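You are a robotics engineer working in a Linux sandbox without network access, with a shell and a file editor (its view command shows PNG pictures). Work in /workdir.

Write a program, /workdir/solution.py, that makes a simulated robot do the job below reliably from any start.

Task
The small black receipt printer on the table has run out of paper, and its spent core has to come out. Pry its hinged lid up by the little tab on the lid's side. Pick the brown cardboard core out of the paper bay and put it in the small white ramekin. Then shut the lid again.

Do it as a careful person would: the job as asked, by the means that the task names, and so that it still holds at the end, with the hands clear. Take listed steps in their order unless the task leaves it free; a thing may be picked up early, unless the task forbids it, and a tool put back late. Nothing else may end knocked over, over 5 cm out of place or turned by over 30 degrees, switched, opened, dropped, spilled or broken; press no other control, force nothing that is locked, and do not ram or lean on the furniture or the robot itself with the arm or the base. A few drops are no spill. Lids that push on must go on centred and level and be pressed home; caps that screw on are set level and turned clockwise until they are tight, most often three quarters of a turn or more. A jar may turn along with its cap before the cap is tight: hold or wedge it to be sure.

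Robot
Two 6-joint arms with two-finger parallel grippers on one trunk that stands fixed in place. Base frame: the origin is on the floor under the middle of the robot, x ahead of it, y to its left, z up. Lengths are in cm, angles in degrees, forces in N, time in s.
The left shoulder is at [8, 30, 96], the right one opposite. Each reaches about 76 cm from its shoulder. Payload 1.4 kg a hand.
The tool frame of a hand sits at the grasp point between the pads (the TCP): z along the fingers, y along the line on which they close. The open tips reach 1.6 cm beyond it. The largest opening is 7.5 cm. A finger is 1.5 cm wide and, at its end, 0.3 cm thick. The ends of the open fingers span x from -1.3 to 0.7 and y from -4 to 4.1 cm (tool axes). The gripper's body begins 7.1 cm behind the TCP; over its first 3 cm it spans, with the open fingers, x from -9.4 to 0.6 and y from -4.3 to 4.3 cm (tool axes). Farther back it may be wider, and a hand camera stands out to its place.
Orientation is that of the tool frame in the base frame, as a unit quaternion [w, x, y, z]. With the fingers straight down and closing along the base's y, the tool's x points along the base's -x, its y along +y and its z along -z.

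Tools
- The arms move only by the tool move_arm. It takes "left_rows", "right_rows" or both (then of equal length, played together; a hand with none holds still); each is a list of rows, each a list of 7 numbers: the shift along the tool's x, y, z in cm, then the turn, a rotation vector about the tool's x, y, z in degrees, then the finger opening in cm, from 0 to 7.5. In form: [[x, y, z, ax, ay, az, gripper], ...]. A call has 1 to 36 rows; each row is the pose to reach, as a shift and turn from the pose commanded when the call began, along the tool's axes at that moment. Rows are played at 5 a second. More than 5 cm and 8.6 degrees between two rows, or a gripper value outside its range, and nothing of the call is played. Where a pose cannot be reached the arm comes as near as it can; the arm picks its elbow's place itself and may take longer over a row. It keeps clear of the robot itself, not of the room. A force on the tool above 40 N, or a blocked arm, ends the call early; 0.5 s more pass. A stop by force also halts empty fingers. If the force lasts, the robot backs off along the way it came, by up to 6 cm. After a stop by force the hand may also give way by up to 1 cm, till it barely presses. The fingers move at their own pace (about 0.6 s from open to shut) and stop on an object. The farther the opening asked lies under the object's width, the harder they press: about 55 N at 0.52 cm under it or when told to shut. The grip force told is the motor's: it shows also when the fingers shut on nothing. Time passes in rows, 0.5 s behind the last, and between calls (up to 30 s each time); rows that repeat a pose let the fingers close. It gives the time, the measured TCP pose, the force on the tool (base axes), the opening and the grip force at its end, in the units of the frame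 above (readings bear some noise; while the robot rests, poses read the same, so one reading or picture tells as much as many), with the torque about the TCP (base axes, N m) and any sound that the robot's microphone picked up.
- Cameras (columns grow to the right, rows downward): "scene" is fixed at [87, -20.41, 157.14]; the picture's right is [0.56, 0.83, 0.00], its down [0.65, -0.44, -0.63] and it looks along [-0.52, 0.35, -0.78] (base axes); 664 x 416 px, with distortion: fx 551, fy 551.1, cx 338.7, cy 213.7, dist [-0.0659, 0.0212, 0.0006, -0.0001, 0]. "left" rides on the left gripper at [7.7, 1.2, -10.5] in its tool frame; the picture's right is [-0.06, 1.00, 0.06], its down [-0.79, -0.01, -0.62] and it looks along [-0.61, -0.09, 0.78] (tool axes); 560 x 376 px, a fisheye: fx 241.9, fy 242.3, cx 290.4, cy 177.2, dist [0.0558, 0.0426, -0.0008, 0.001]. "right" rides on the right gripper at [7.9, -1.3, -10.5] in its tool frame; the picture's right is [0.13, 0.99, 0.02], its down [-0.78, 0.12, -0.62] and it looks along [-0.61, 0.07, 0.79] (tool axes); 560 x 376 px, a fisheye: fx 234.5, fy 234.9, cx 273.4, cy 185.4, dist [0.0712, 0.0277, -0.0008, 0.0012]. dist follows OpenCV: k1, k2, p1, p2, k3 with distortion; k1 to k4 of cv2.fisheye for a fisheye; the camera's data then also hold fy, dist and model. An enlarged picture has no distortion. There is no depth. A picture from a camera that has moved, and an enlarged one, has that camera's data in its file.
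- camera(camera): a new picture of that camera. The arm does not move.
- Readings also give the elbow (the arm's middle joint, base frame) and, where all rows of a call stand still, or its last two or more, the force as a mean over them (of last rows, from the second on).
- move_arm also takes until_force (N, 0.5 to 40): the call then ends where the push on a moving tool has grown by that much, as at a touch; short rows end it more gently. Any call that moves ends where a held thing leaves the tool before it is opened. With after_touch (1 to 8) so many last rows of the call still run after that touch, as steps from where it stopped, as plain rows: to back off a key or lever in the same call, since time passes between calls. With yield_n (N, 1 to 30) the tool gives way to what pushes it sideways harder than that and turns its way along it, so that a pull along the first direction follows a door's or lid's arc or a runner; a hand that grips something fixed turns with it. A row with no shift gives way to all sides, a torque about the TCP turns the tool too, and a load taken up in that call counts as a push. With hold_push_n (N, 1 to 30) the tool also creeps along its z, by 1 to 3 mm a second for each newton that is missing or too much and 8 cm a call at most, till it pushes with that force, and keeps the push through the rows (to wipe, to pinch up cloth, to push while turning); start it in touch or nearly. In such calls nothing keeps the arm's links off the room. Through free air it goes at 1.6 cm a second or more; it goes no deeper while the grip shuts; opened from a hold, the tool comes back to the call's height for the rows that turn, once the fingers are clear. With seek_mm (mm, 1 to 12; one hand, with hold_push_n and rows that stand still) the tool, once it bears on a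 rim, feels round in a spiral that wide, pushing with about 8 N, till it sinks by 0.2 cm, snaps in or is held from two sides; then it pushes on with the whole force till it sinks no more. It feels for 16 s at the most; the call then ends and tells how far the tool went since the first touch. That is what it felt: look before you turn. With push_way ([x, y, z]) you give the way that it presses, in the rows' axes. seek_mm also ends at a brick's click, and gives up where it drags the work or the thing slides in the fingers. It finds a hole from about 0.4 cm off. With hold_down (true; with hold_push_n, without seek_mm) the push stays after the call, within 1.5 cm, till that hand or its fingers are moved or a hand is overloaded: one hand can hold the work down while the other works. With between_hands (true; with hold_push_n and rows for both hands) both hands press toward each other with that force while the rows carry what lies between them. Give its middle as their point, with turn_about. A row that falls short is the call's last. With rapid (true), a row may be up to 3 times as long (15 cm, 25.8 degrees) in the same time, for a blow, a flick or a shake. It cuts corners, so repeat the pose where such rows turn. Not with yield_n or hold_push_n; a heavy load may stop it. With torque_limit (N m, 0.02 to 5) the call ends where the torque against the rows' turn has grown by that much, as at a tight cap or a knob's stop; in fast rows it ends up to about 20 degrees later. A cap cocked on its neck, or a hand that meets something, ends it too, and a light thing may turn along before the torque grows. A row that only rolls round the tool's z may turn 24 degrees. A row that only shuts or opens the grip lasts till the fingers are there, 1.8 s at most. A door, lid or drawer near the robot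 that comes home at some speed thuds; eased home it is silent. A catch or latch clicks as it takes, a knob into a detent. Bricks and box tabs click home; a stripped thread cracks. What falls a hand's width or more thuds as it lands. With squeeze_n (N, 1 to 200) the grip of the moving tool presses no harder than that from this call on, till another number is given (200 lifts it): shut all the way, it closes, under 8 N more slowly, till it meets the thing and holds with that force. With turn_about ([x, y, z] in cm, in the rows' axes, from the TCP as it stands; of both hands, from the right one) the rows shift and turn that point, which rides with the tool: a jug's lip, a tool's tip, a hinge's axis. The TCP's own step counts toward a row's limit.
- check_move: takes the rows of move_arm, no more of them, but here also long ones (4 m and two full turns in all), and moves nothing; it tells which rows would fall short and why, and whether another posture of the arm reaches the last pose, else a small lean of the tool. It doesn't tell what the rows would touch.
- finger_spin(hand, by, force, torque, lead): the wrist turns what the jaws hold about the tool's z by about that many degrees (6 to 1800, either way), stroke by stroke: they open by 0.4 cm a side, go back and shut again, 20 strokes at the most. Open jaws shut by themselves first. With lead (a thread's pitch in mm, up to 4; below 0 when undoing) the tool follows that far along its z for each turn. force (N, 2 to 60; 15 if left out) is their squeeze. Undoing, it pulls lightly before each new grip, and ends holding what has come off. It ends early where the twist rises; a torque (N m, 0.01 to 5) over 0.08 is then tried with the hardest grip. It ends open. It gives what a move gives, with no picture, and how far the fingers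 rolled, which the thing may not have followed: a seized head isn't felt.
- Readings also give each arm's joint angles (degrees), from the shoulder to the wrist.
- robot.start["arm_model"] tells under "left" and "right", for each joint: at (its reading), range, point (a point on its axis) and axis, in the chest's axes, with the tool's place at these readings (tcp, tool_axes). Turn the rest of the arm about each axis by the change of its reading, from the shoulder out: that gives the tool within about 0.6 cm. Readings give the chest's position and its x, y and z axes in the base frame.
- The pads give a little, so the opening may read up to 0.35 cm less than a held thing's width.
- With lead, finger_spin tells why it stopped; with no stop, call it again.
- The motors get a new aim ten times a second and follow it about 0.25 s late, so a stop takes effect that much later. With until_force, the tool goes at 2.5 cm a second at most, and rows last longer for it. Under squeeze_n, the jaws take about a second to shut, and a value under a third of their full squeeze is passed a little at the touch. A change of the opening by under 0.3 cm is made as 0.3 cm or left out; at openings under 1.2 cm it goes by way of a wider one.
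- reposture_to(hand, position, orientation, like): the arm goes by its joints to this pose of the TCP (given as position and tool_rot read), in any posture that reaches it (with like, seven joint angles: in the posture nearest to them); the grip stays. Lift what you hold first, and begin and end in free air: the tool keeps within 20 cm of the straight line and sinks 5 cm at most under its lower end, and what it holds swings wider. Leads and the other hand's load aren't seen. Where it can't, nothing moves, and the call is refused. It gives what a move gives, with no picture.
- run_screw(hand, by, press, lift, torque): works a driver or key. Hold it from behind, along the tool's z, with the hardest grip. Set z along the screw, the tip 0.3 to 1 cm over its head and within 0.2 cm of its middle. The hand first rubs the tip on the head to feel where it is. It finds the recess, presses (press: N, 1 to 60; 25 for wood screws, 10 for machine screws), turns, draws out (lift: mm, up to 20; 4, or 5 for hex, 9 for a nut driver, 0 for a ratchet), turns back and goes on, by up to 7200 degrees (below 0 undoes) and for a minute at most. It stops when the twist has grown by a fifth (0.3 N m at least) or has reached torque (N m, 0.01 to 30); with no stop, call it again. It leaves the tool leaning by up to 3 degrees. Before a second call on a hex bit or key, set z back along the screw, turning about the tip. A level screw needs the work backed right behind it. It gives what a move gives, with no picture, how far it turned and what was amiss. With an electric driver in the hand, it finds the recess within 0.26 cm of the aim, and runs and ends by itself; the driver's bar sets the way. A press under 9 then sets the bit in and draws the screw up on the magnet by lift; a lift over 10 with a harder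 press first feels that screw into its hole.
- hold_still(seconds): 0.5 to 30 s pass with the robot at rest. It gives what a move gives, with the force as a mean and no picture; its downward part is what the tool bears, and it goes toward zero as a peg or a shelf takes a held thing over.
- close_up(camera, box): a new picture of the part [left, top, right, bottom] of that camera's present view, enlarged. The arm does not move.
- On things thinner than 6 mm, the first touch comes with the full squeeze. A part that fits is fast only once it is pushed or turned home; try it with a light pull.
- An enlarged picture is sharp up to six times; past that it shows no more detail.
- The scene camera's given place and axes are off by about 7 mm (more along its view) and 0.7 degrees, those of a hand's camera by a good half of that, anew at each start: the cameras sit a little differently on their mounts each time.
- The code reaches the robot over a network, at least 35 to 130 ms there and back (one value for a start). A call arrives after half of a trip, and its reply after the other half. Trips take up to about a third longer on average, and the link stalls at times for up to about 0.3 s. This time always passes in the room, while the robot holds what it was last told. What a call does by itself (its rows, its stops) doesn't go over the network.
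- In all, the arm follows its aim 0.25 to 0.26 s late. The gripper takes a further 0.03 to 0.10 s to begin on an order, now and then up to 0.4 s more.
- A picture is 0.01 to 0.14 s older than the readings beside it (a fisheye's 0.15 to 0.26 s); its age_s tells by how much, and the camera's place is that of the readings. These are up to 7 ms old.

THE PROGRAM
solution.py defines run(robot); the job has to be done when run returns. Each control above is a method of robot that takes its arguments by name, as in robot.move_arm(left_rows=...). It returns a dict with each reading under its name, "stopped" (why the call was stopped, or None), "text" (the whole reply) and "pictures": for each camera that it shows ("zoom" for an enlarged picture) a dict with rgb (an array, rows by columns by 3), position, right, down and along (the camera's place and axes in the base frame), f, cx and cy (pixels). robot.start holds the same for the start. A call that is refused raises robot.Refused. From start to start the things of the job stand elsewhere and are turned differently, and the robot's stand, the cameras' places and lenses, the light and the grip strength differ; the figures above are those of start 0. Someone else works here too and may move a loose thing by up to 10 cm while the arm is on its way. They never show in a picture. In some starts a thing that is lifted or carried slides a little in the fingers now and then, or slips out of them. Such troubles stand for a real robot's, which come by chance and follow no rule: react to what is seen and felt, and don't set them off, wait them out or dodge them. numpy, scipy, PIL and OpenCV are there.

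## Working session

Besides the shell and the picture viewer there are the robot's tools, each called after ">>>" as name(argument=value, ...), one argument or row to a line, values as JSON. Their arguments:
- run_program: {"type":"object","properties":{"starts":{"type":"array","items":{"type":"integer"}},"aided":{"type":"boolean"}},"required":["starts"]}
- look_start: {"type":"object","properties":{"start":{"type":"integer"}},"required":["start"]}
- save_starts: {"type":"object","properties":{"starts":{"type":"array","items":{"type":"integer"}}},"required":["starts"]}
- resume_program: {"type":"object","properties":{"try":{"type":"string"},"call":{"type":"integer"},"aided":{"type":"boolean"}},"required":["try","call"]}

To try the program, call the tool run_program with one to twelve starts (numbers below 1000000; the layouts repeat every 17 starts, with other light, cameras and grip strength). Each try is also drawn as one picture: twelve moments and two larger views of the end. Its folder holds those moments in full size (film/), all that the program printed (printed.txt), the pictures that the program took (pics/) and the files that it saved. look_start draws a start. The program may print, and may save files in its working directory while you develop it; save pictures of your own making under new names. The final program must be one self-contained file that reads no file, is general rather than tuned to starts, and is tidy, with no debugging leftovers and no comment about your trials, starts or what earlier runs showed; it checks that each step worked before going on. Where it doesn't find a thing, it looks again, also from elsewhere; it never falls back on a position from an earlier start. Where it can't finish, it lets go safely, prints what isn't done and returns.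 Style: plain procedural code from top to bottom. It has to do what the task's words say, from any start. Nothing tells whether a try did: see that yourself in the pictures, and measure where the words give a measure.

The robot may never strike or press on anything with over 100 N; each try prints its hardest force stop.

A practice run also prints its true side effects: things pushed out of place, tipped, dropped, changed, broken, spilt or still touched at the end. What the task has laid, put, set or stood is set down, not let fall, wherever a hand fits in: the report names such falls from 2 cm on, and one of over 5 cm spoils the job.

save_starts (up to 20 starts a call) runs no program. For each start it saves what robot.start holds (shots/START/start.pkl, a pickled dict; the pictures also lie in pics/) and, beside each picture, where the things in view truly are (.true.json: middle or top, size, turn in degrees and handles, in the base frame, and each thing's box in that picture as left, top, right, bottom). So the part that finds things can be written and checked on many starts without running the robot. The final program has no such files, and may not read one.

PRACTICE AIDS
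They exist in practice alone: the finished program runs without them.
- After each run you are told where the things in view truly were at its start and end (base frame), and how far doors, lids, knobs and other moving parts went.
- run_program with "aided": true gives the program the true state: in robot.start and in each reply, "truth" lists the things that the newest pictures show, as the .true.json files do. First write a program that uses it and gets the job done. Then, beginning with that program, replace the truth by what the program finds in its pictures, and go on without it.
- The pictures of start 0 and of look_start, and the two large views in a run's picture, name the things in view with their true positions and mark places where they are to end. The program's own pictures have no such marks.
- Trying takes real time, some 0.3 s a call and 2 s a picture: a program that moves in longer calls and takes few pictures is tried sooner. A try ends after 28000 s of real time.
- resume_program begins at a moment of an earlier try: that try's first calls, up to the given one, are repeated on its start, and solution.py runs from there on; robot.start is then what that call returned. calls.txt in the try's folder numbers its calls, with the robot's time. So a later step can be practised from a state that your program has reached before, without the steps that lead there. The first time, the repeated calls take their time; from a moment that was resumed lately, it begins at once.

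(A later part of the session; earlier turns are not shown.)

```bash
cd /workdir && sed -n 1,420p solution.py
```

```text
"""Take the spent core out of the receipt printer, put it in the ramekin and shut the lid again.

The joint readings are some degrees off, so each arm first calibrates itself from its own camera's
pictures. Things are found by fitting their outlines to the pictures. Moves are planned against a
model of the hands and the things, and touch is felt as the lag of the soft arm behind its command.
Lengths are in cm and angles in degrees. A pose is a pair of a position and a rotation matrix.
"""
import contextlib
import itertools

import cv2
import numpy as np
from scipy.spatial.distance import cdist
from scipy.spatial.transform import Rotation

HANDS = ("left", "right")
SIDE = {"left": 1, "right": -1}
UP = np.array([0.0, 0.0, 1.0])
WIDE = 7.5                               # largest finger opening
JOINTS = [0, 1, 3, 4, 5, 6]              # the readings that belong to real joints
HOPELESS = 100.0                         # the cost of a plan that cannot be carried out


class GiveUp(Exception):
    """A step could not be done."""


def first(item):
    return item[0]


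# ---------------------------------------------------------------- geometry

def norm(v):
    return np.linalg.norm(v, axis=-1)


def unit(v):
    return np.asarray(v, float) / (norm(v)[..., None] + 1e-12)


def dot(a, b):
    return (a * b).sum(-1)


def turn(vector):
    """Rotation matrices of rotation vectors."""
    return Rotation.from_rotvec(np.radians(vector)).as_matrix()


def turn_of(matrix):
    """Rotation vectors of rotation matrices."""
    return np.degrees(Rotation.from_matrix(matrix).as_rotvec())


def spin(matrix, v):
    return (matrix @ np.asarray(v, float)[..., None])[..., 0]


def bearing(v):
    return np.degrees(np.arctan2(v[1], v[0]))


def aim(ways):
    """Tool axes for the fingers' heading, their dip below the horizon and a roll (0: the camera is underneath)."""
    return Rotation.from_euler("ZYZ", np.add(ways, [0, 90, 0]), degrees=True).as_matrix()


def aim_along(way):
    return aim([bearing(way), -np.degrees(np.arcsin(unit(way)[2])), 0])


def combine(*values):
    return np.array(list(itertools.product(*values)), float)


def grid(reach, step):
    line = step * np.arange(-round(reach / step), round(reach / step) + 1)
    return combine(line, line, [0])


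# ---------------------------------------------------------------- arm model

def read_arm(start, hand, trunk):
    """All that is known of one arm. offset, base, mount and the trunk's tilt are errors that calibration finds."""
    model = start["arm_model"][hand]
    chest, axes = np.array(start["chest position"]), np.array(start["chest axes"])
    position, rotation = read_pose(start, hand)
    picture = start["pictures"][hand]
    return {
        "hand": hand,
        "at": np.array(model["at"])[JOINTS],
        "range": np.array(model["range"])[JOINTS].T + [[1, 1, 22, 1, 8, 1], [-1, -1, -1, -1, -8, -1]],
        "points": np.array(model["point"])[JOINTS] @ axes + chest,
        "axes": unit(np.array(model["axis"])[JOINTS] @ axes),
        "tcp": np.array(model["tcp"]) @ axes + chest,
        "tool": turn(turn_of((np.array(model["tool_axes"]) @ axes).T)),
        "eye": (picture["position"] - position) @ rotation,
        "eye_axes": turn(turn_of(rotation.T @ picture_axes(picture))),
        "offset": np.zeros(6),
        "base": np.zeros(3),
        "mount": np.zeros(6),
        "trunk": trunk,
        "read": np.array(start[hand + "_joint angles"])[JOINTS],
        "command": None,                 # the joint readings last commanded
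        "unsure": False,                 # whether a move has ended short of that command
        "gap": WIDE,
        "load": [],                      # balls that cover what the hand holds
        "sweep": [],                     # postures that the other arm has to keep clear of
    }


def other_arm(world, arm):
    return world["right" if arm is world["left"] else "left"]


def read_pose(reply, hand):
    return np.array(reply[hand + "_position"]), Rotation.from_quat(np.roll(reply[hand + "_tool_rot"], -1)).as_matrix()


def picture_axes(picture):
    return np.array([picture["right"], picture["down"], picture["along"]]).T


def chain(arm, angles):
    """Tool position and axes, and the joints' points and axes, for one posture or many."""
    angles, tilt = np.asarray(angles, float), turn(arm["trunk"]["tilt"])
    rotation, shift = np.broadcast_to(tilt, angles.shape[:-1] + (3, 3)), arm["base"] + arm["tcp"] - tilt @ arm["tcp"]
    points, axes = [], []
    for j, (point, axis) in enumerate(zip(arm["points"], arm["axes"])):
        points.append(rotation @ point + shift)
        axes.append(rotation @ axis)
        rotation = rotation @ turn(np.multiply.outer(angles[..., j] - arm["at"][j], axis))
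        shift = points[-1] - rotation @ point
    return rotation @ arm["tcp"] + shift, rotation @ arm["tool"], np.stack(points, -2), np.stack(axes, -2)


def limits(arm):
    """The range of true joint angles in which their readings are in range, too."""
    return arm["range"] + [np.maximum(arm["offset"], 0), np.minimum(arm["offset"], 0)]


def solve(arm, position, rotation, seed=None):
    """Joint angles for one pose or many, and whether they reach it."""
    position = np.asarray(position, float)
    if seed is None:
        seed = np.broadcast_to([0.0, 35, 80, 0, 90, 0], position.shape[:-1] + (6,)).copy()
        seed[..., 0] = -SIDE[arm["hand"]] * bearing((position - arm["points"][0]).T)
        seed[..., 3] = -np.degrees(np.arcsin(np.clip(rotation[..., 2, 2], -1, 1))) - 25
    angles = np.array(seed, float)
    low, high = limits(arm)
    for _ in range(40):
        p, r, points, axes = chain(arm, angles)
        miss = np.concatenate([position - p, 0.35 * turn_of(rotation @ np.swapaxes(r, -1, -2))], -1)
        if norm(miss).max() < 0.003:
            break
        rates = np.concatenate([np.cross(axes, p[..., None, :] - points), 20 * axes], -1)
        normal = rates @ np.swapaxes(rates, -1, -2) + 0.5 * np.eye(6)
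        step = np.degrees(np.linalg.solve(normal, rates @ miss[..., None]))[..., 0]
        angles = np.clip(angles + step / np.maximum(1, np.abs(step).max(-1, keepdims=True) / 15), low, high)
    return angles, norm(miss) < 0.05


def misreading(arm, angles):
    """True joint angles less their readings: the offsets and the sag under the hand's weight."""
    p, r, points, axes = chain(arm, angles)
    lever = dot(axes, np.cross((p + r @ [-4.4, 0, -10])[..., None, :] - points, -UP))
    return arm["offset"] + lever * [0, 0.014, 0.006, 0.03, 0.06, 0]


def doubt(arm, angles):
    """The largest joint turn that the arm's base and tilt amount to. From about 10 on, the calibration is poor."""
    points, axes = chain(arm, angles)[2:]
    rates = np.concatenate([np.cross(axes, arm["tcp"] - points), axes], -1)
    return np.abs(np.append(np.degrees(arm["base"]), arm["trunk"]["tilt"]) @ np.linalg.pinv(rates)).max(-1)


def posture(arm):
    """The true joint angles now."""
    return arm["read"] + misreading(arm, arm["read"])


def tool_point(arm, tip):
    """Where a point of the tool truly is now."""
    position, rotation = chain(arm, posture(arm))[:2]
    return position + rotation @ tip


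def strain(arm, angles, tip, force):
    """How far the soft joints have to be commanded beyond a posture for a point of the tool to press with a force."""
    p, r, points, axes = chain(arm, angles)
    return np.cross(axes, (p + r @ tip)[..., None, :] - points) @ force / [140, 140, 140, 17.5, 17.5, 17.5]


def utmost(arm, angles, tip):
    """The upright force at which the hand lags so far behind its command that the robot takes the arm for blocked."""
    return 34 / norm((strain(arm, angles, tip, UP)[..., None] * chain(arm, angles)[3]).sum(-2))


def arm_balls(arm, angles, gap):
    """Balls that cover the hand and the forearm: their centres, their radii and the room wanted around them."""
    balls = list(arm["load"])
    for z in np.linspace(1.4, -6.4, 12):
        radius = np.interp(z, [-6.4, -3, -1.2, 1.6], [1.45, 0.75, 0.38, 0.15])
        width = np.interp(z, [-5.4, -4.2, -2.8, -0.6, 1.6], [9.4, 6.2, 4.2, 2.35, 0.5])
        balls += [(x, side * (gap / 2 + radius), z, radius, 0.5)
                  for x in np.linspace(0.65 - radius, radius - width, 3) for side in (-1, 1)]
        balls += [(0.5, side * (gap / 2 + 1.85 * radius), z, 0.1, 0.5) for side in (-1, 1) if radius > 0.5]
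    balls += [(x, y, -8.3, 1.5, 1.2) for x in (-8.3, -5.7, -3.1, -0.5) for y in (-3.2, -1, 1, 3.2)]
    balls += [(-4.4, 0, z, 3.1, 1.5) for z in (-11, -14.5, -18)] + [(x, 0, -12.4, 1.2, 1.2) for x in (0, 2, 4, 6)]
    balls += [(*arm["eye"] - back * arm["eye_axes"][:, 2], radius, 1.2) for back, radius in ((1, 0.9), (2.2, 1.7))]
    balls = np.array(balls)
    p, r, points, axes = chain(arm, angles)
    links = [points[..., 4, :] - 3 * axes[..., 4, :], *np.linspace(points[..., 3, :], points[..., 2, :], 6)]
    centres = np.concatenate([p[..., None, :] + balls[:, :3] @ np.swapaxes(r, -1, -2), np.stack(links, -2)], -2)
    return centres, np.append(balls[:, 3], [4.0] * 7), np.append(balls[:, 4], [2.0] * 7)


# ---------------------------------------------------------------- cameras

def lens(picture, points):
    """Pixels of points given in the axes of a hand's fisheye camera."""
    x, y, z = np.moveaxis(points, -1, 0)
    radius = np.hypot(x, y) + 1e-9
    out = np.arctan2(radius, z)
    scale = out * np.polyval([*picture["dist"][::-1], 1], out ** 2) / radius
    return np.stack([picture["cx"] + picture["f"] * x * scale, picture["cy"] + picture["fy"] * y * scale], -1)


def sight_lines(picture, pixels):
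    """Unit vectors, in the camera's axes, that pixels look along."""
    angles = np.linspace(0, 1.5, 1500)
    table = lens(picture, np.stack([np.sin(angles), 0 * angles, np.cos(angles)], -1))[:, 0] - picture["cx"]
    flat = (pixels - [picture["cx"], picture["cy"]]) * [1, picture["f"] / picture["fy"]]
    out = np.interp(norm(flat), table, angles)[..., None]
    return np.concatenate([unit(flat) * np.sin(out), np.cos(out)], -1)


def camera_pose(view):
    """The true pose of the camera that took a view."""
    arm = view["arm"]
    p, r = chain(arm, view["read"] + arm["offset"] + view["play"])[:2]
    r = r @ turn(arm["mount"][3:])
    return p + r @ (arm["eye"] + arm["mount"][:3]), r @ arm["eye_axes"]


def project(view, points):
    position, rotation = view["pose"]
    return lens(view["picture"], (points - position) @ rotation)


def sample(image, pixels):
    """An image's values at any array of pixels; 0 outside it."""
    flat = np.clip(pixels, -9, 9999).reshape(-1, 2).astype(np.float32)
    grid = np.resize(flat, (len(flat) // 1000 + 1, 1000, 2))
    values = cv2.remap(image, grid, None, cv2.INTER_LINEAR).reshape((-1,) + image.shape[2:])
    return values[:len(flat)].reshape(pixels.shape[:-1] + image.shape[2:])


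def look(world, arm):
    """A new picture from a hand, with all that is needed to measure in it. clear is 0 where the robot is in the way."""
    picture = world["robot"].camera(camera=arm["hand"])["pictures"][arm["hand"]]
    view = {"arm": arm, "picture": picture, "read": posture(arm) - arm["offset"], "play": np.zeros(6),
            "tone": cv2.GaussianBlur(picture["rgb"] + np.float32(25), (0, 0), 0.7)}
    view["pose"] = camera_pose(view)
    clear = view["clear"] = np.zeros(picture["rgb"].shape[:2], np.float32)
    rows, columns = np.indices(clear.shape)
    clear[4:-4, 4:-4] = np.hypot(columns - picture["cx"], rows - picture["cy"])[4:-4, 4:-4] < 1.12 * picture["f"]
    finger = np.array([[1.1, -0.4, 2], [1.1, 0.8, 2], [1.1, 2.4, -4], [1.1, -0.4, -4], [1.1, 3, -7], [-1, -0.4, 2],
                       [-9.8, -0.4, -4], [-9.8, 0, -9]]) + [0, arm["gap"] / 2, 0]
    for part in (finger, finger * [1, -1, 1], combine((-9.8, 1), (-4.6, 4.6), (-5.6, -12))):
        corners = lens(picture, (part - arm["eye"]) @ arm["eye_axes"])
        cv2.fillConvexPoly(clear, cv2.convexHull(corners.astype(np.int32)), 0)
    other = other_arm(world, arm)
    load = list(zip(*arm_balls(arm, posture(arm), arm["gap"])))[:len(arm["load"])]
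    for centre, radius, _ in load + list(zip(*arm_balls(other, posture(other), other["gap"]))):
        if (centre - view["pose"][0]) @ view["pose"][1][:, 2] > radius:
            corners = project(view, centre + radius * unit(combine(*[(-1, 0, 1)] * 3)))
            cv2.fillConvexPoly(clear, cv2.convexHull(corners.astype(np.int32)), 0)
    return view


def seat_camera(arm, views):
    """Correct the camera's place on the hand by the outline of the open fingers, which all its views share."""
    corners = np.array([[0.65, 5.32, -3], [0.65, 4.55, -1.2], [0.65, 4.31, 0], [0.65, 4.04, 1.57], [0.65, 3.78, 1.57],
                        [-0.52, 3.78, 1.6], [-1.36, 3.78, 0.7], [-2.31, 3.78, -0.6], [-3.74, 3.78, -2.8]])
    points = np.linspace(corners[:-1], corners[1:], 6, endpoint=False).reshape(-1, 3)
    points = np.concatenate([points, points * [1, -1, 1]])
    edges = sum(norm(np.dstack(np.gradient(view["tone"].mean(2) ** 0.5))) ** 0.5 for view in views)
    for step in (0.12, 0.015):
        eyes = arm["eye"] + step * combine(*[range(-12, 13)] * 3)
        pixels = lens(views[0]["picture"], (points - eyes[:, None]) @ arm["eye_axes"])
        arm["eye"] = eyes[sample(edges, pixels).sum(1).argmax()]
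    for view in views:
        view["pose"] = camera_pose(view)


def match_views(views):
    """Pairs of views with the sight lines to the spots of the room that both show."""
    finder = cv2.SIFT_create(1500, 3, 0.02, 10, 1.6, cv2.CV_32F, True)
    found, pairs = [], []
    for view in views:
        grey = cv2.createCLAHE(2.0, (6, 4)).apply(cv2.cvtColor(view["picture"]["rgb"], cv2.COLOR_RGB2GRAY))
        spots, marks = finder.detectAndCompute(grey, view["clear"].astype(np.uint8))
        if len(spots) > 10:
            lines = sight_lines(view["picture"], np.array([spot.pt for spot in spots]))
            found.append((view, lines, np.sqrt(marks / marks.sum(1, keepdims=True))))
    for (a, lines_a, marks_a), (b, lines_b, marks_b) in itertools.combinations(found, 2):
        unlike = 1 - marks_a @ marks_b.T
        best, closest = unlike.argmin(1), np.partition(unlike, 1, 1)
        good = (unlike.argmin(0)[best] == np.arange(len(best))) & (closest[:, 0] < 0.55 * closest[:, 1])
        if good.sum() > 12:
            keep = np.flatnonzero(good)[::good.sum() // 100 + 1]
            pairs.append((a, b, lines_a[keep], lines_b[best[keep]]))
    return pairs


def match_misses(a, b, lines_a, lines_b):
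    """By how many pixels matched sight lines fail to meet."""
    base = unit(b["pose"][0] - a["pose"][0])
    skew = np.array([[0, -base[2], base[1]], [base[2], 0, -base[0]], [-base[1], base[0], 0]])
    essential = a["pose"][1].T @ skew @ b["pose"][1]
    across_a, across_b = lines_a @ essential, lines_b @ essential.T
    return 240 * dot(across_a, lines_b) / np.sqrt(dot(across_a, across_a) + dot(across_b, across_b) + 1e-6)


def adjust(unknowns, terms, scale):
    """One robust least-squares step.

    unknowns: (owner, key, prior value, prior spread) of each array to be improved in place.
    terms: (function, arguments); the function gives misses in pixels, and those far over `scale` are ignored.
    """
    values = np.concatenate([owner[key] for owner, key, _, _ in unknowns])
    priors = np.concatenate([prior + 0 * owner[key] for owner, key, prior, _ in unknowns])
    firmness = np.concatenate([spread for _, _, _, spread in unknowns]) ** -2.0
    views = {id(a): a for _, arguments in terms for a in arguments if isinstance(a, dict) and "pose" in a}.values()
    misses = [function(*arguments) for function, arguments in terms]
    ends = np.cumsum([0] + [len(miss) for miss in misses])
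    rates = []
    for owner, key, _, _ in unknowns:
        moved = [view for view in views if id(owner) in map(id, (view, view["arm"], view["arm"]["trunk"]))]
        changed = {id(item) for item in moved + [owner]}
        poses = [view["pose"] for view in moved]
        for k in range(len(owner[key])):
            owner[key][k] += 1e-3
            for view in moved:
                view["pose"] = camera_pose(view)
            rates.append(np.zeros(ends[-1]))
            for n, (function, arguments) in enumerate(terms):
                if changed.intersection(map(id, arguments)):
                    rates[-1][ends[n]:ends[n + 1]] = (function(*arguments) - misses[n]) / 1e-3
            owner[key][k] -= 1e-3
        for view, pose in zip(moved, poses):
            view["pose"] = pose
    rates, misses = np.array(rates), np.concatenate(misses)
    step = 0 * values
    for width in np.geomspace(scale, max(1, scale / 4), 10):
        weighted = rates / (width + (misses + step @ rates) ** 2 / width) ** 2
        pull = weighted @ misses + firmness * (values - priors)
        step = -np.linalg.solve(weighted @ rates.T + np.diag(firmness), pull)
    values += step
    for owner, key, _, _ in unknowns:
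        owner[key], values = np.split(values, [len(owner[key])])
    for view in views:
        view["pose"] = camera_pose(view)


# ---------------------------------------------------------------- the things
# The printer's state is x, y, z of its foot, its yaw and the lid's angle. Its own axes point right, back and up.
# The ramekin and the core are round; their state is x, y, z of the foot, the vector to the top, and the radius.

HINGE = np.array([0.0, 9.2, 10.25])
BLOCKS = np.array([[[-6.22, -9.0, 0.0], [6.22, -3.42, 11.68]],       # front block
                   [[-6.2, -3.07, 0.0], [6.2, 8.95, 10.15]],         # paper bay
                   [[-6.25, -2.73, 10.2], [6.25, 8.95, 11.8]],       # lid
                   [[-7.2, -2.0, 11.05], [-6.2, 1.0, 11.55]]])       # tab
ROUNDING = np.array([0.7, 0.1, 0.75, 0.2])
BAY = np.array([[-5.8, -2.7, 1.0], [5.8, 8.55, 30.0]])               # the hollow in the paper bay
LID_STOP = 95                                                        # the lid's widest angle
FLOOR = 0.5                                                          # of the ramekin, above its foot


def printer_frame(state, on_lid=False):
    """The pose of the printer's axes, or of the copy of them that swings with the lid."""
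    rotation = turn([0, 0, state[3]])
    swung = rotation @ turn([-state[4] * on_lid, 0, 0])
    return state[:3] + (rotation - swung) @ HINGE, swung


def on_printer(world, point, lid=0):
    """A point given in the printer's axes, swung about the hinge by the angle `lid`."""
    origin, axes = printer_frame(np.append(world["printer"]["state"][:4], lid), True)
    return origin + axes @ point


def block_edges():
    """Points along the edges of a cube from -1 to 1: place, direction and the two faces that meet there."""
    e = np.eye(3)
    return np.array([(a * e[k - 1] + b * e[k - 2] + t * e[k], e[k], a * e[k - 1], b * e[k - 2]) for k in range(3)
                     for a in (-1, 1) for b in (-1, 1) for t in np.linspace(-0.85, 0.85, 6)]).swapaxes(0, 1)


EDGES = block_edges()


def printer_outline(state, eye):
    """Points of the outline as seen from an eye, the ways along it and out of it, and which points count."""
    place, along, face_a, face_b = EDGES
    parts = []
    for k, ((low, high), rounding) in enumerate(zip(BLOCKS, ROUNDING)):
        origin, axes = printer_frame(state, k >= 2)
        points = (low + high) / 2 + place * ((high - low) / 2 - rounding)
        to_eye = (eye - origin) @ axes - points
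        normals = unit(face_a * np.abs(dot(to_eye, face_b))[:, None] + face_b * np.abs(dot(to_eye, face_a))[:, None])
        real = (dot(to_eye, face_a) * dot(to_eye, face_b) < 0) & (along @ (high - low) > 1)
        parts.append(((points + rounding * normals) @ axes.T + origin, along @ axes.T, normals @ axes.T, real))
    return [np.concatenate(column) for column in zip(*parts)]


def round_outline(thing, eye):
```

```bash
cd /workdir && sed -n 420,850p solution.py
```

```text
def round_outline(thing, eye):
    """Like printer_outline, for a round, hollow thing: the inner and outer edge of its lip, its foot and its sides."""
    foot, rise, radius, taper = thing["state"][:3], thing["state"][3:6], thing["state"][6], thing["taper"]
    axis = unit(rise)
    height = (eye - foot) @ axis
    toward = eye - foot - height * axis
    limit = np.arccos(np.clip(radius * (taper + (1 - taper) * height / norm(rise)) / norm(toward), -1, 1))
    ring, line = np.linspace(-np.pi, np.pi, 24, endpoint=False), np.linspace(0.1, 0.9, thing["side points"])
    angle = np.concatenate([ring, ring, ring, limit + 0 * line, -limit + 0 * line])[:, None]
    level = np.concatenate([1 + 0 * ring, 1 + 0 * ring, 0 * ring, line, line])[:, None]
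    inner = np.arange(len(angle))[:, None] < len(ring)
    out = np.cos(angle) * unit(toward) + np.sin(angle) * np.cross(axis, unit(toward))
    points = foot + level * rise + (radius * (taper + (1 - taper) * level) - thing["lip"] * inner) * out
    facing, mouth = np.abs(ring) < limit, np.full(len(ring), height > norm(rise) + 0.15 * norm(toward))
    real = [mouth, mouth | (facing != (height > norm(rise))), facing != (height < 0), [limit > 0.3] * 2 * len(line)]
    return points, np.where(level % 1 > 0, axis, np.cross(axis, out)), np.where(inner, -out, out), np.concatenate(real)


def box_distance(points, low, high):
    beyond = np.maximum(low - points, points - high)
    return norm(np.maximum(beyond, 0)) + np.minimum(beyond.max(-1), 0)


def behind_printer(state, eye, points):
    """Which points the printer hides from an eye."""
    hidden = False
    for k, ((low, high), rounding) in enumerate(zip(BLOCKS, ROUNDING)):
        origin, axes = printer_frame(state, k >= 2)
        start, way = (eye - origin) @ axes, axes.T @ (points - eye).reshape(-1, 3).T + 1e-9
        a, b = (low + 0.4 * rounding - start)[:, None] / way, (high - 0.4 * rounding - start)[:, None] / way
        entry = np.minimum(a, b).max(0)
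        hit = (entry > 0) & (entry < np.minimum(np.maximum(a, b).min(0), 1))
        if k == 1:
            hit[hit] = box_distance(start + (entry[hit] * way[:, hit]).T, *BAY) > 0
        hidden |= hit
    return hidden.reshape(points.shape[:-1])


def outline(thing, eye):
    return round_outline(thing, eye) if "taper" in thing else printer_outline(thing["state"], eye)


def trace(world, view, thing, hidden_too=False):
    """The part of a thing's outline that a view can show: which points, where, and their normals in the picture."""
    eye = view["pose"][0]
    points, along, out, real = outline(thing, eye)
    chosen = np.flatnonzero(real)
    chosen = chosen[hidden_too | ~behind_printer(world["printer"]["state"], eye, points[chosen])]
    points = points[chosen]
    along, out = project(view, points + 0.01 * np.array([along[chosen], out[chosen]])) - project(view, points)
    return chosen, points, unit(out - unit(along) * dot(unit(along), out)[:, None])


def contrast(world, views, thing, blur, shifts=np.zeros((1, 3))):
    """How well the pictures' edges follow a thing's outline, from about 0 to 1, for each shift of the thing."""
    total, count = 0.0, 15.0 + 2 * len(views)
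    for view in views:
        key = (blur, thing["tint"])
        if key not in view:
            soft = cv2.GaussianBlur(np.log(view["tone"]) @ np.float32(thing["tint"]), (0, 0), blur)
            slope = np.dstack(np.gradient(soft)[::-1]) * blur
            view[key] = np.dstack([slope / (norm(slope)[..., None] + 0.03), 1 + 0 * soft]) * view["clear"][..., None]
        _, points, normals = trace(world, view, thing, thing is not world["printer"])
        if len(points):
            points = points + shifts[:, None]
            values = sample(view[key], project(view, points))
            if thing is not world["printer"]:
                values[behind_printer(world["printer"]["state"], view["pose"][0], points)] = 0
            x, y, clear = np.moveaxis(values, -1, 0)
            across, along = x * normals[:, 0] + y * normals[:, 1], x * normals[:, 1] - y * normals[:, 0]
            total += (np.maximum(-across, thing["glare"] * across) - np.abs(along)).sum(1)
            count += (0.5 + clear / 2).sum(1)
    return total / count + np.zeros(len(shifts))


def edge_misses(view, thing, eye, chosen, pixels, normals):
    return dot(project(view, outline(thing, eye)[0][chosen]) - pixels, normals)


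def edge_term(world, view, thing, reach):
    """Pair the points of a thing's outline with the edges in a view within `reach` pixels, as a term for adjust."""
    chosen, points, normals = trace(world, view, thing)
    steps = np.arange(-reach - 2, reach + 2.1, 0.5)
    spots = project(view, points)[:, None] + steps[:, None] * normals[:, None]
    profile = sum(sample(view["tone"], spots + k * normals[:, None, ::-1] * [1, -1]) for k in range(-2, 3)) ** 2
    slope = np.gradient(profile / (profile.mean(1, keepdims=True) + 1) @ thing["tint"], axis=1) / 2
    strength = np.maximum(-slope, thing["glare"] * slope)
    before, here, after = strength[:, :-2], strength[:, 1:-1], strength[:, 2:]
    merit = (here > before) * (here >= after) * np.sqrt(here) * np.exp(-(steps[1:-1] / reach) ** 2)
    best = np.arange(len(chosen)), merit.argmax(1)
    fine = 0.25 * (after - before)[best] / np.maximum((2 * here - before - after)[best], 1e-6)
    good = (merit[best] > 0.07) & (sample(view["clear"], spots).min(1) > 0.9)
    pixels = spots[:, 1:-1][best] + fine[:, None] * normals
    return edge_misses, (view, thing, view["pose"][0], chosen[good], pixels[good], normals[good])


# ---------------------------------------------------------------- planning

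def room_to_things(world, arm, angles, gap, lid=None, touch=None):
    """The least room between an arm and the things, as a share of the room wanted, but not near a point of touch."""
    centres, radii, wanted = arm_balls(arm, angles, gap)
    state = world["printer"]["state"].copy()
    if lid is not None:
        state[4] = lid
    distances = [centres[..., 2] - state[2]]
    for k, ((low, high), rounding) in enumerate(zip(BLOCKS, ROUNDING / 2)):
        origin, axes = printer_frame(state, k >= 2)
        local = (centres - origin) @ axes
        to_block = box_distance(local, low + rounding, high - rounding) - rounding
        to_wall = -box_distance(local, *BAY) if k == 1 else 0
        distances.append(np.where(to_wall > 0, np.hypot(np.maximum(to_block, 0), to_wall), to_block))
    for tube in (world["ramekin"]["state"], world["core"]["state"]):
        if tube is not None:
            axis, length = unit(tube[3:6]), norm(tube[3:6])
            level, aside = (centres - tube[:3]) @ axis, norm(np.cross(centres - tube[:3], axis))
            distances.append(np.hypot(aside - tube[6] + 0.3, level - np.clip(level, 0.3, length - 0.3)) - 0.3)
    share = (np.min(distances, 0) - radii) / wanted
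    if touch is not None:
        share[norm(centres - touch[..., None, :]) < 2.3] = 9
    return share.min(-1)


def room_to_other_arm(world, arm, angles, gap):
    centres, radii, _ = arm_balls(arm, angles, gap)
    other = other_arm(world, arm)
    room = np.full(len(angles), np.inf)
    for theirs, their_radii, _ in (arm_balls(other, a, other["gap"]) for a in [posture(other), *other["sweep"]]):
        between = cdist(centres.reshape(-1, 3), theirs) - their_radii
        room = np.minimum(room, (between.min(1).reshape(centres.shape[:2]) - radii).min(1))
    return (room - 2.5) / 2


def stage(point, tip, gap, lid=None, lift=0):
    """A place in the room for a point of the tool, with the finger opening, the lid's angle and the upward push."""
    return point, tip, gap, lid, lift


def plan(world, arm, rotations, costs, stages, sway=0.0):
    """The cost and the postures of the best way through some stages; from HOPELESS on it is of no use.

    The tool takes one of the rotations, each with its cost, and may turn by about `sway` from stage to stage.
    """
    changes = (3 - np.einsum("aij,bij->ab", rotations, rotations)) / np.radians(sway + 0.01) ** 2
    total, routes = costs + np.zeros(len(rotations)), np.zeros((len(rotations), 0, 6))
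    low, high = limits(arm)
    for point, tip, gap, lid, lift in stages:
        point = np.broadcast_to(point, (len(rotations), 3))
        angles, merit = np.zeros((len(point), 6)), np.full(len(point), -1.0)
        reached = (total + changes).min(1) < HOPELESS
        if reached.any():
            angles[reached], reached[reached] = solve(arm, (point - spin(rotations, tip))[reached], rotations[reached])
        if reached.any():
            near = angles[reached]
            rooms = [room_to_things(world, arm, near, gap, lid, point[reached])]
            for force in {0, lift / 2, lift}:
                command = near + strain(arm, near, tip, force * UP)
                rooms.append(room_to_other_arm(world, arm, command, gap))
                rooms.append(np.minimum(command - low, high - command).min(1) / 12)
            merit[reached] = np.min(rooms, 0)
        before = (total + changes).argmin(1)
        total = (total + changes).min(1) + np.minimum(merit - 1.5, 0) ** 2 + 5 * (merit < 0.3) + HOPELESS * (merit < 0)
        total[reached] += np.clip(doubt(arm, angles[reached]) / 3 - 2.7, 0, 5) / len(stages)
        total[reached] += np.maximum(abs(lift) - utmost(arm, angles[reached], tip), 0) / 8
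        routes = np.concatenate([routes[before], angles[:, None]], 1)
    return total.min(), routes[total.argmin()]


def best_plan(plans, purpose):
    """The cheapest of some plans, without its cost."""
    best = min(plans, key=first)
    if best[0] >= HOPELESS:
        raise GiveUp("no hand has room to " + purpose)
    return best[1:]


# ---------------------------------------------------------------- moving

PARK = np.array([-5.0, -12, 100, 60, 90, 0])
FRICTION = np.array([0.1, 0.55, 0.4, 0.3, 0.3, 0.25])       # a joint's lag behind its command


def take_reply(world, reply):
    world["reply"] = reply
    world["clicked"] |= "click" in reply["text"]
    for hand in HANDS:
        world[hand]["read"] = np.array(reply[hand + "_joint angles"])[JOINTS]


def reposture(world, arm, angles):
    """Go to a posture in free air. After that it is known exactly which pose is commanded."""
    command = angles - misreading(arm, angles)
    position, rotation = chain(dict(arm, base=0, trunk={"tilt": np.zeros(3)}), command)[:2]
    take_reply(world, world["robot"].reposture_to(
        hand=arm["hand"], position=position.tolist(), like=np.insert(command, 2, 0).tolist(),
        orientation=np.roll(Rotation.from_matrix(rotation).as_quat(), 1).tolist()))
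    arm["command"], arm["unsure"] = command, False


def drive(world, arm, commands, gap=None, pace=3.0, dwell=0, **options):
    """Command a series of joint readings, at `pace` cm a row. False if the robot stopped or fell short."""
    if gap is not None:
        arm["gap"] = float(gap)
    way, last = [], arm["command"]
    for command in commands:
        p, r = chain(arm, np.linspace(last, command, 9))[:2]
        swing = norm(turn_of(r[1:] @ np.swapaxes(r[:-1], 1, 2))).max()
        count = 8 * max(norm(np.diff(p, axis=0)).max() / pace, swing / min(7.5, 3 * pace))
        way += list(np.linspace(last, command, max(1, int(np.ceil(count))) + 1)[1:])
        last = command
    way += [last] * dwell
    for done in range(0, len(way), 20):
        part = np.array(way[done:done + 20])
        p0, r0 = chain(arm, arm["command"])[:2]
        p, r = chain(arm, part)[:2]
        rows = np.column_stack([(p - p0) @ r0, turn_of(r0.T @ r), np.full(len(part), arm["gap"])])
        reply = world["robot"].move_arm(**{arm["hand"] + "_rows": rows.tolist()}, **options)
        take_reply(world, reply)
        if reply["stopped"]:
            for halted in world["arms"]:
                halted["command"], halted["unsure"] = halted["read"], True
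            return False
        arm["command"] = part[-1]
        if "out of reach" in reply["text"]:
            arm["unsure"] = True
            return False
    return True


def go(world, arm, postures, **options):
    """Move through true postures, leading each joint by its friction."""
    postures = np.atleast_2d(postures)
    lead = FRICTION * np.tanh(np.diff(postures, axis=0, prepend=[posture(arm)]) / 0.3)
    return drive(world, arm, postures - misreading(arm, postures) + lead, **options)


def settle(world, arm, angles):
    """Move slowly to a true posture and work off what the joints fall short by. False if something is in the way."""
    free = go(world, arm, angles, pace=1)
    for corrections in itertools.count():
        miss = norm(chain(arm, angles)[0] - tool_point(arm, [0, 0, 0]))
        if corrections == 3 or not (free and 0.4 < miss < 1.5):
            return free and miss < 1.1
        free = drive(world, arm, [arm["command"] + 0.8 * (angles - posture(arm))])


def travel(world, arm, angles, gap=None, pace=4.0):
    """Go to a posture through free air, drawing back on the way as far as is needed."""
    start = posture(arm)
    widest = max(gap or 0, arm["gap"])
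    routes = []
    for out, back in combine(*[(0, 0.15, 0.35, 0.6, 1)] * 2):
        route = np.array([start, start + out * (PARK - start), angles + back * (PARK - angles), angles])
        way = np.linspace(route[:-1], route[1:], 11)[1:].reshape(-1, 6)
        room = min(room_to_things(world, arm, way, widest).min(), room_to_other_arm(world, arm, way, widest).min())
        routes.append((5 * min(room, 2) - out - back, route))
        if routes[0][0] == 10:
            break
    arrived = go(world, arm, max(routes, key=first)[1][1:], gap=gap, pace=pace, dwell=1)
    if arrived and arm["unsure"]:
        with contextlib.suppress(world["robot"].Refused):
            reposture(world, arm, angles)
    return arrived


def shifted(arm, angles, shift):
    position, rotation = chain(arm, angles)[:2]
    return solve(arm, position + shift, rotation, angles)[0]


def step_aside(world, arm, shift):
    return go(world, arm, shifted(arm, posture(arm), shift), pace=2)


def park(world, arm):
    for _ in range(3):
        if np.abs(posture(arm) - PARK).max() < 3 or travel(world, arm, PARK):
            return
    raise GiveUp("the " + arm["hand"] + " arm is blocked")


def push(world, arm, rest, tip, force):
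    """Lean with a force on what a point of the tool touches at the readings `rest`."""
    beyond = strain(arm, rest + arm["offset"], tip, force)
    return drive(world, arm, [np.clip(rest + beyond + FRICTION * np.tanh(beyond / 0.5), *arm["range"])], pace=1.5)


# ---------------------------------------------------------------- finding

SURVEY = [(-45, 36, 0, 38), (-12, 36, 35, 35), (-20, 48, -25, 31), (-30, 58, -85, 31),     # heading, dip, roll and
          (-24, 29, -90, 34), (-55, 37, -75, 32), (-63, 39, -15, 32)]                      # distance, left hand
FROM_SIDE = [(30, 35, 36), (0, 55, 32), (-20, 45, 42), (15, 70, 36)]      # outward swing, dip and distance
FROM_ABOVE = [(0, 65, 24), (25, 80, 26), (-20, 55, 34), (30, 45, 34)]
SIGHT = turn([0, -17, 0])               # its z is the way, in tool axes, that the fingers leave the camera free


def search(world, views, thing, states, shifts, blur, count=1):
    """The few best of some states of a thing, each tried with some shifts."""
    found = []
    for state in states:
        thing["state"] = np.array(state, float)
        scores = contrast(world, views, thing, blur, shifts)
        thing["state"][:3] += shifts[scores.argmax()]
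        found.append((-scores.max(), thing["state"]))
    return [state for _, state in sorted(found, key=first)[:count]]


def fit(world, views, thing, states, spread, reaches=(8, 5, 3, 2), unknowns=()):
    """Draw a thing's outline onto the nearest edges, from each of some states. Returns the best contrast and state."""
    found = []
    for state in states:
        thing["state"] = state.copy()
        for reach in reaches:
            terms = [edge_term(world, view, thing, reach) for view in views]
            adjust([(thing, "state", state, spread), *unknowns], terms, 1.5 * reach)
        found.append((contrast(world, views, thing, 1)[0], thing["state"]))
    return max(found, key=first)


def joint_play(views):
    """The little by which the joints stand off their readings in each view, as unknowns for adjust."""
    return [(view, "play", 0, [0.12, 0.1, 0.12, 0.12, 0.12, 0.2]) for view in views]


def calibrate(world, views, terms, scale, unknowns=()):
    """One step toward the arms' true offsets. An arm's base is set so that its tool reads right at the start."""
    unknowns = [*unknowns, (world["trunk"], "tilt", 0, [0.6, 1.2, 0.6]), *joint_play(views)]
    for arm in world["arms"]:
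        base = arm["base"] + arm["tcp"] - chain(arm, arm["at"] + misreading(arm, arm["at"]))[0]
        unknowns += [(arm, "offset", 0, [0.3, 0.4, 0.3, 3, 3, 3]), (arm, "base", base, [0.15] * 3),
                     (arm, "mount", 0, [0.05, 0.03, 0.07, 0.3, 0.3, 0.3])]
    adjust(unknowns, terms, scale)


def survey(world, target):
    """Pictures of the table around a point, from all sides that the hands reach."""
    views = []
    for arm in world["arms"]:
        side = SIDE[arm["hand"]]
        own = [look(world, arm)]
        for heading, dip, roll, distance in SURVEY:
            sight = aim([side * heading, dip, side * roll])
            rotation = sight @ SIGHT.T
            angles, reached = solve(arm, target - distance * sight[:, 2] - rotation @ arm["eye"], rotation)
            if reached:
                go(world, arm, angles, pace=4, dwell=1)
                own.append(look(world, arm))
        go(world, arm, PARK, pace=4)
        seat_camera(arm, own)
        views += own[1:]
    return views


def locate_printer(world, views, states, reach):
    """Look for the printer within reach of some states, and measure it and its lid's angle. True if it is seen."""
    printer = world["printer"]
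    before = printer["state"]
    spread = [3, 3, 2 if before is None else 0.01, 9, 5]
    lids = np.arange(states[:, 4].min(), states[:, 4].max() + 1.5, 2)
    states = search(world, views, printer, states, grid(reach, 1.5), 4, 4)
    score, state = fit(world, views, printer, states, spread, (14, 10, 7, 5, 3))
    for blur, count in ((2, 4), (1, 1)):
        states = search(world, views, printer, [(*state[:4], lid) for lid in lids], grid(blur - 1, 0.5), blur, count)
        score, state = fit(world, views, printer, states, spread, unknowns=joint_play(views))
    printer["state"] = state if score > 0.23 - 0.0015 * len(views) else before
    return printer["state"] is not before


def locate_ramekin(world, views):
    """Look for the ramekin all over the table, but rather trust it to be where it was. True if it is seen."""
    ramekin, table = world["ramekin"], world["printer"]["state"][2]
    before = ramekin["state"]
    shape, spread = ((0, 0, 4.2, 4.05), 0.35) if before is None else (before[3:], 0.03)
    everywhere = [(x, y, table, *shape) for x, y in combine((30, 45, 60, 75), range(-30, 31, 15))]
    found = [(0.2, before)]
    for states, reach, trust in [(everywhere, 7.5, 0)] + [([before], 1.5, 0.06)] * (before is not None):
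        states = search(world, views, ramekin, states, grid(reach, reach / 10), 2, 2)
        score, state = fit(world, views, ramekin, states, [2, 2, 0.01, 0.01, 0.01, spread, spread], (6, 4, 3, 2))
        found.append((score + trust, state))
    ramekin["state"] = max(found, key=first)[1]
    return ramekin["state"] is not before


def find_things(world):
    """Calibrate the arms and find the printer and the ramekin."""
    printer, views = world["printer"], []
    for arm in world["arms"]:
        reposture(world, arm, PARK)
    for target in ([56, 0, 83], [52, 15, 85], [52, -15, 85]):
        views += survey(world, np.array(target))
        matches = [(match_misses, pair) for pair in match_views(views)]
        for scale in (30, 10, 4, 2) if matches else ():
            calibrate(world, views, matches, scale)
        if locate_printer(world, views, combine((48, 64), (-26, -10, 6, 22), [75], range(-170, 0, 10), [0]), 7.5):
            for reach in (3, 2):
                edges = [edge_term(world, view, printer, reach) for view in views]
                calibrate(world, views, matches + edges, reach, [(printer, "state", printer["state"], [3] * 5)])
            if not locate_ramekin(world, views):
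                inspect(world)
            return
    raise GiveUp("the printer is not to be seen")


def look_at(world, arm, target, swing, dip, distance):
    """A free view of a point, from about that far round toward the arm's own side, that steep and that far."""
    heading = bearing(target - arm["points"][0]) - SIDE[arm["hand"]] * swing
    ways = combine(range(-60, 61, 15), range(25, 86, 10), (-70, -35, 0, 35, 70))
    sights = aim(ways + [heading, 0, 0])
    costs = (((ways - [0, dip, 0]) / [45, 20, 140]) ** 2).sum(1)
    costs += 9 * behind_printer(world["printer"]["state"], target, target - distance * sights[:, :, 2])
    focus = arm["eye"] + distance * SIGHT[:, 2]
    cost, postures = plan(world, arm, sights @ SIGHT.T, costs, [stage(target, focus, WIDE)])
    if cost < HOPELESS:
        travel(world, arm, postures[0], WIDE)
    view = look(world, arm)
    park(world, arm)
    return view


def relocate(world, views, other_lids=()):
    """Measure the printer and the ramekin anew, wherever they may have been moved. True if the printer is seen."""
    x, y, z, yaw, lid = world["printer"]["state"]
    seen = locate_printer(world, views, combine([x], [y], [z], yaw + np.arange(-30, 31, 10), [lid, *other_lids]), 10.5)
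    locate_ramekin(world, views)
    return seen


def inspect(world):
    """Look at the printer from both sides, and from elsewhere till it is seen and the ramekin is known."""
    views = []
    for vantage in FROM_SIDE:
        views += [look_at(world, arm, on_printer(world, [-3, 0, 13]), *vantage) for arm in world["arms"]]
```

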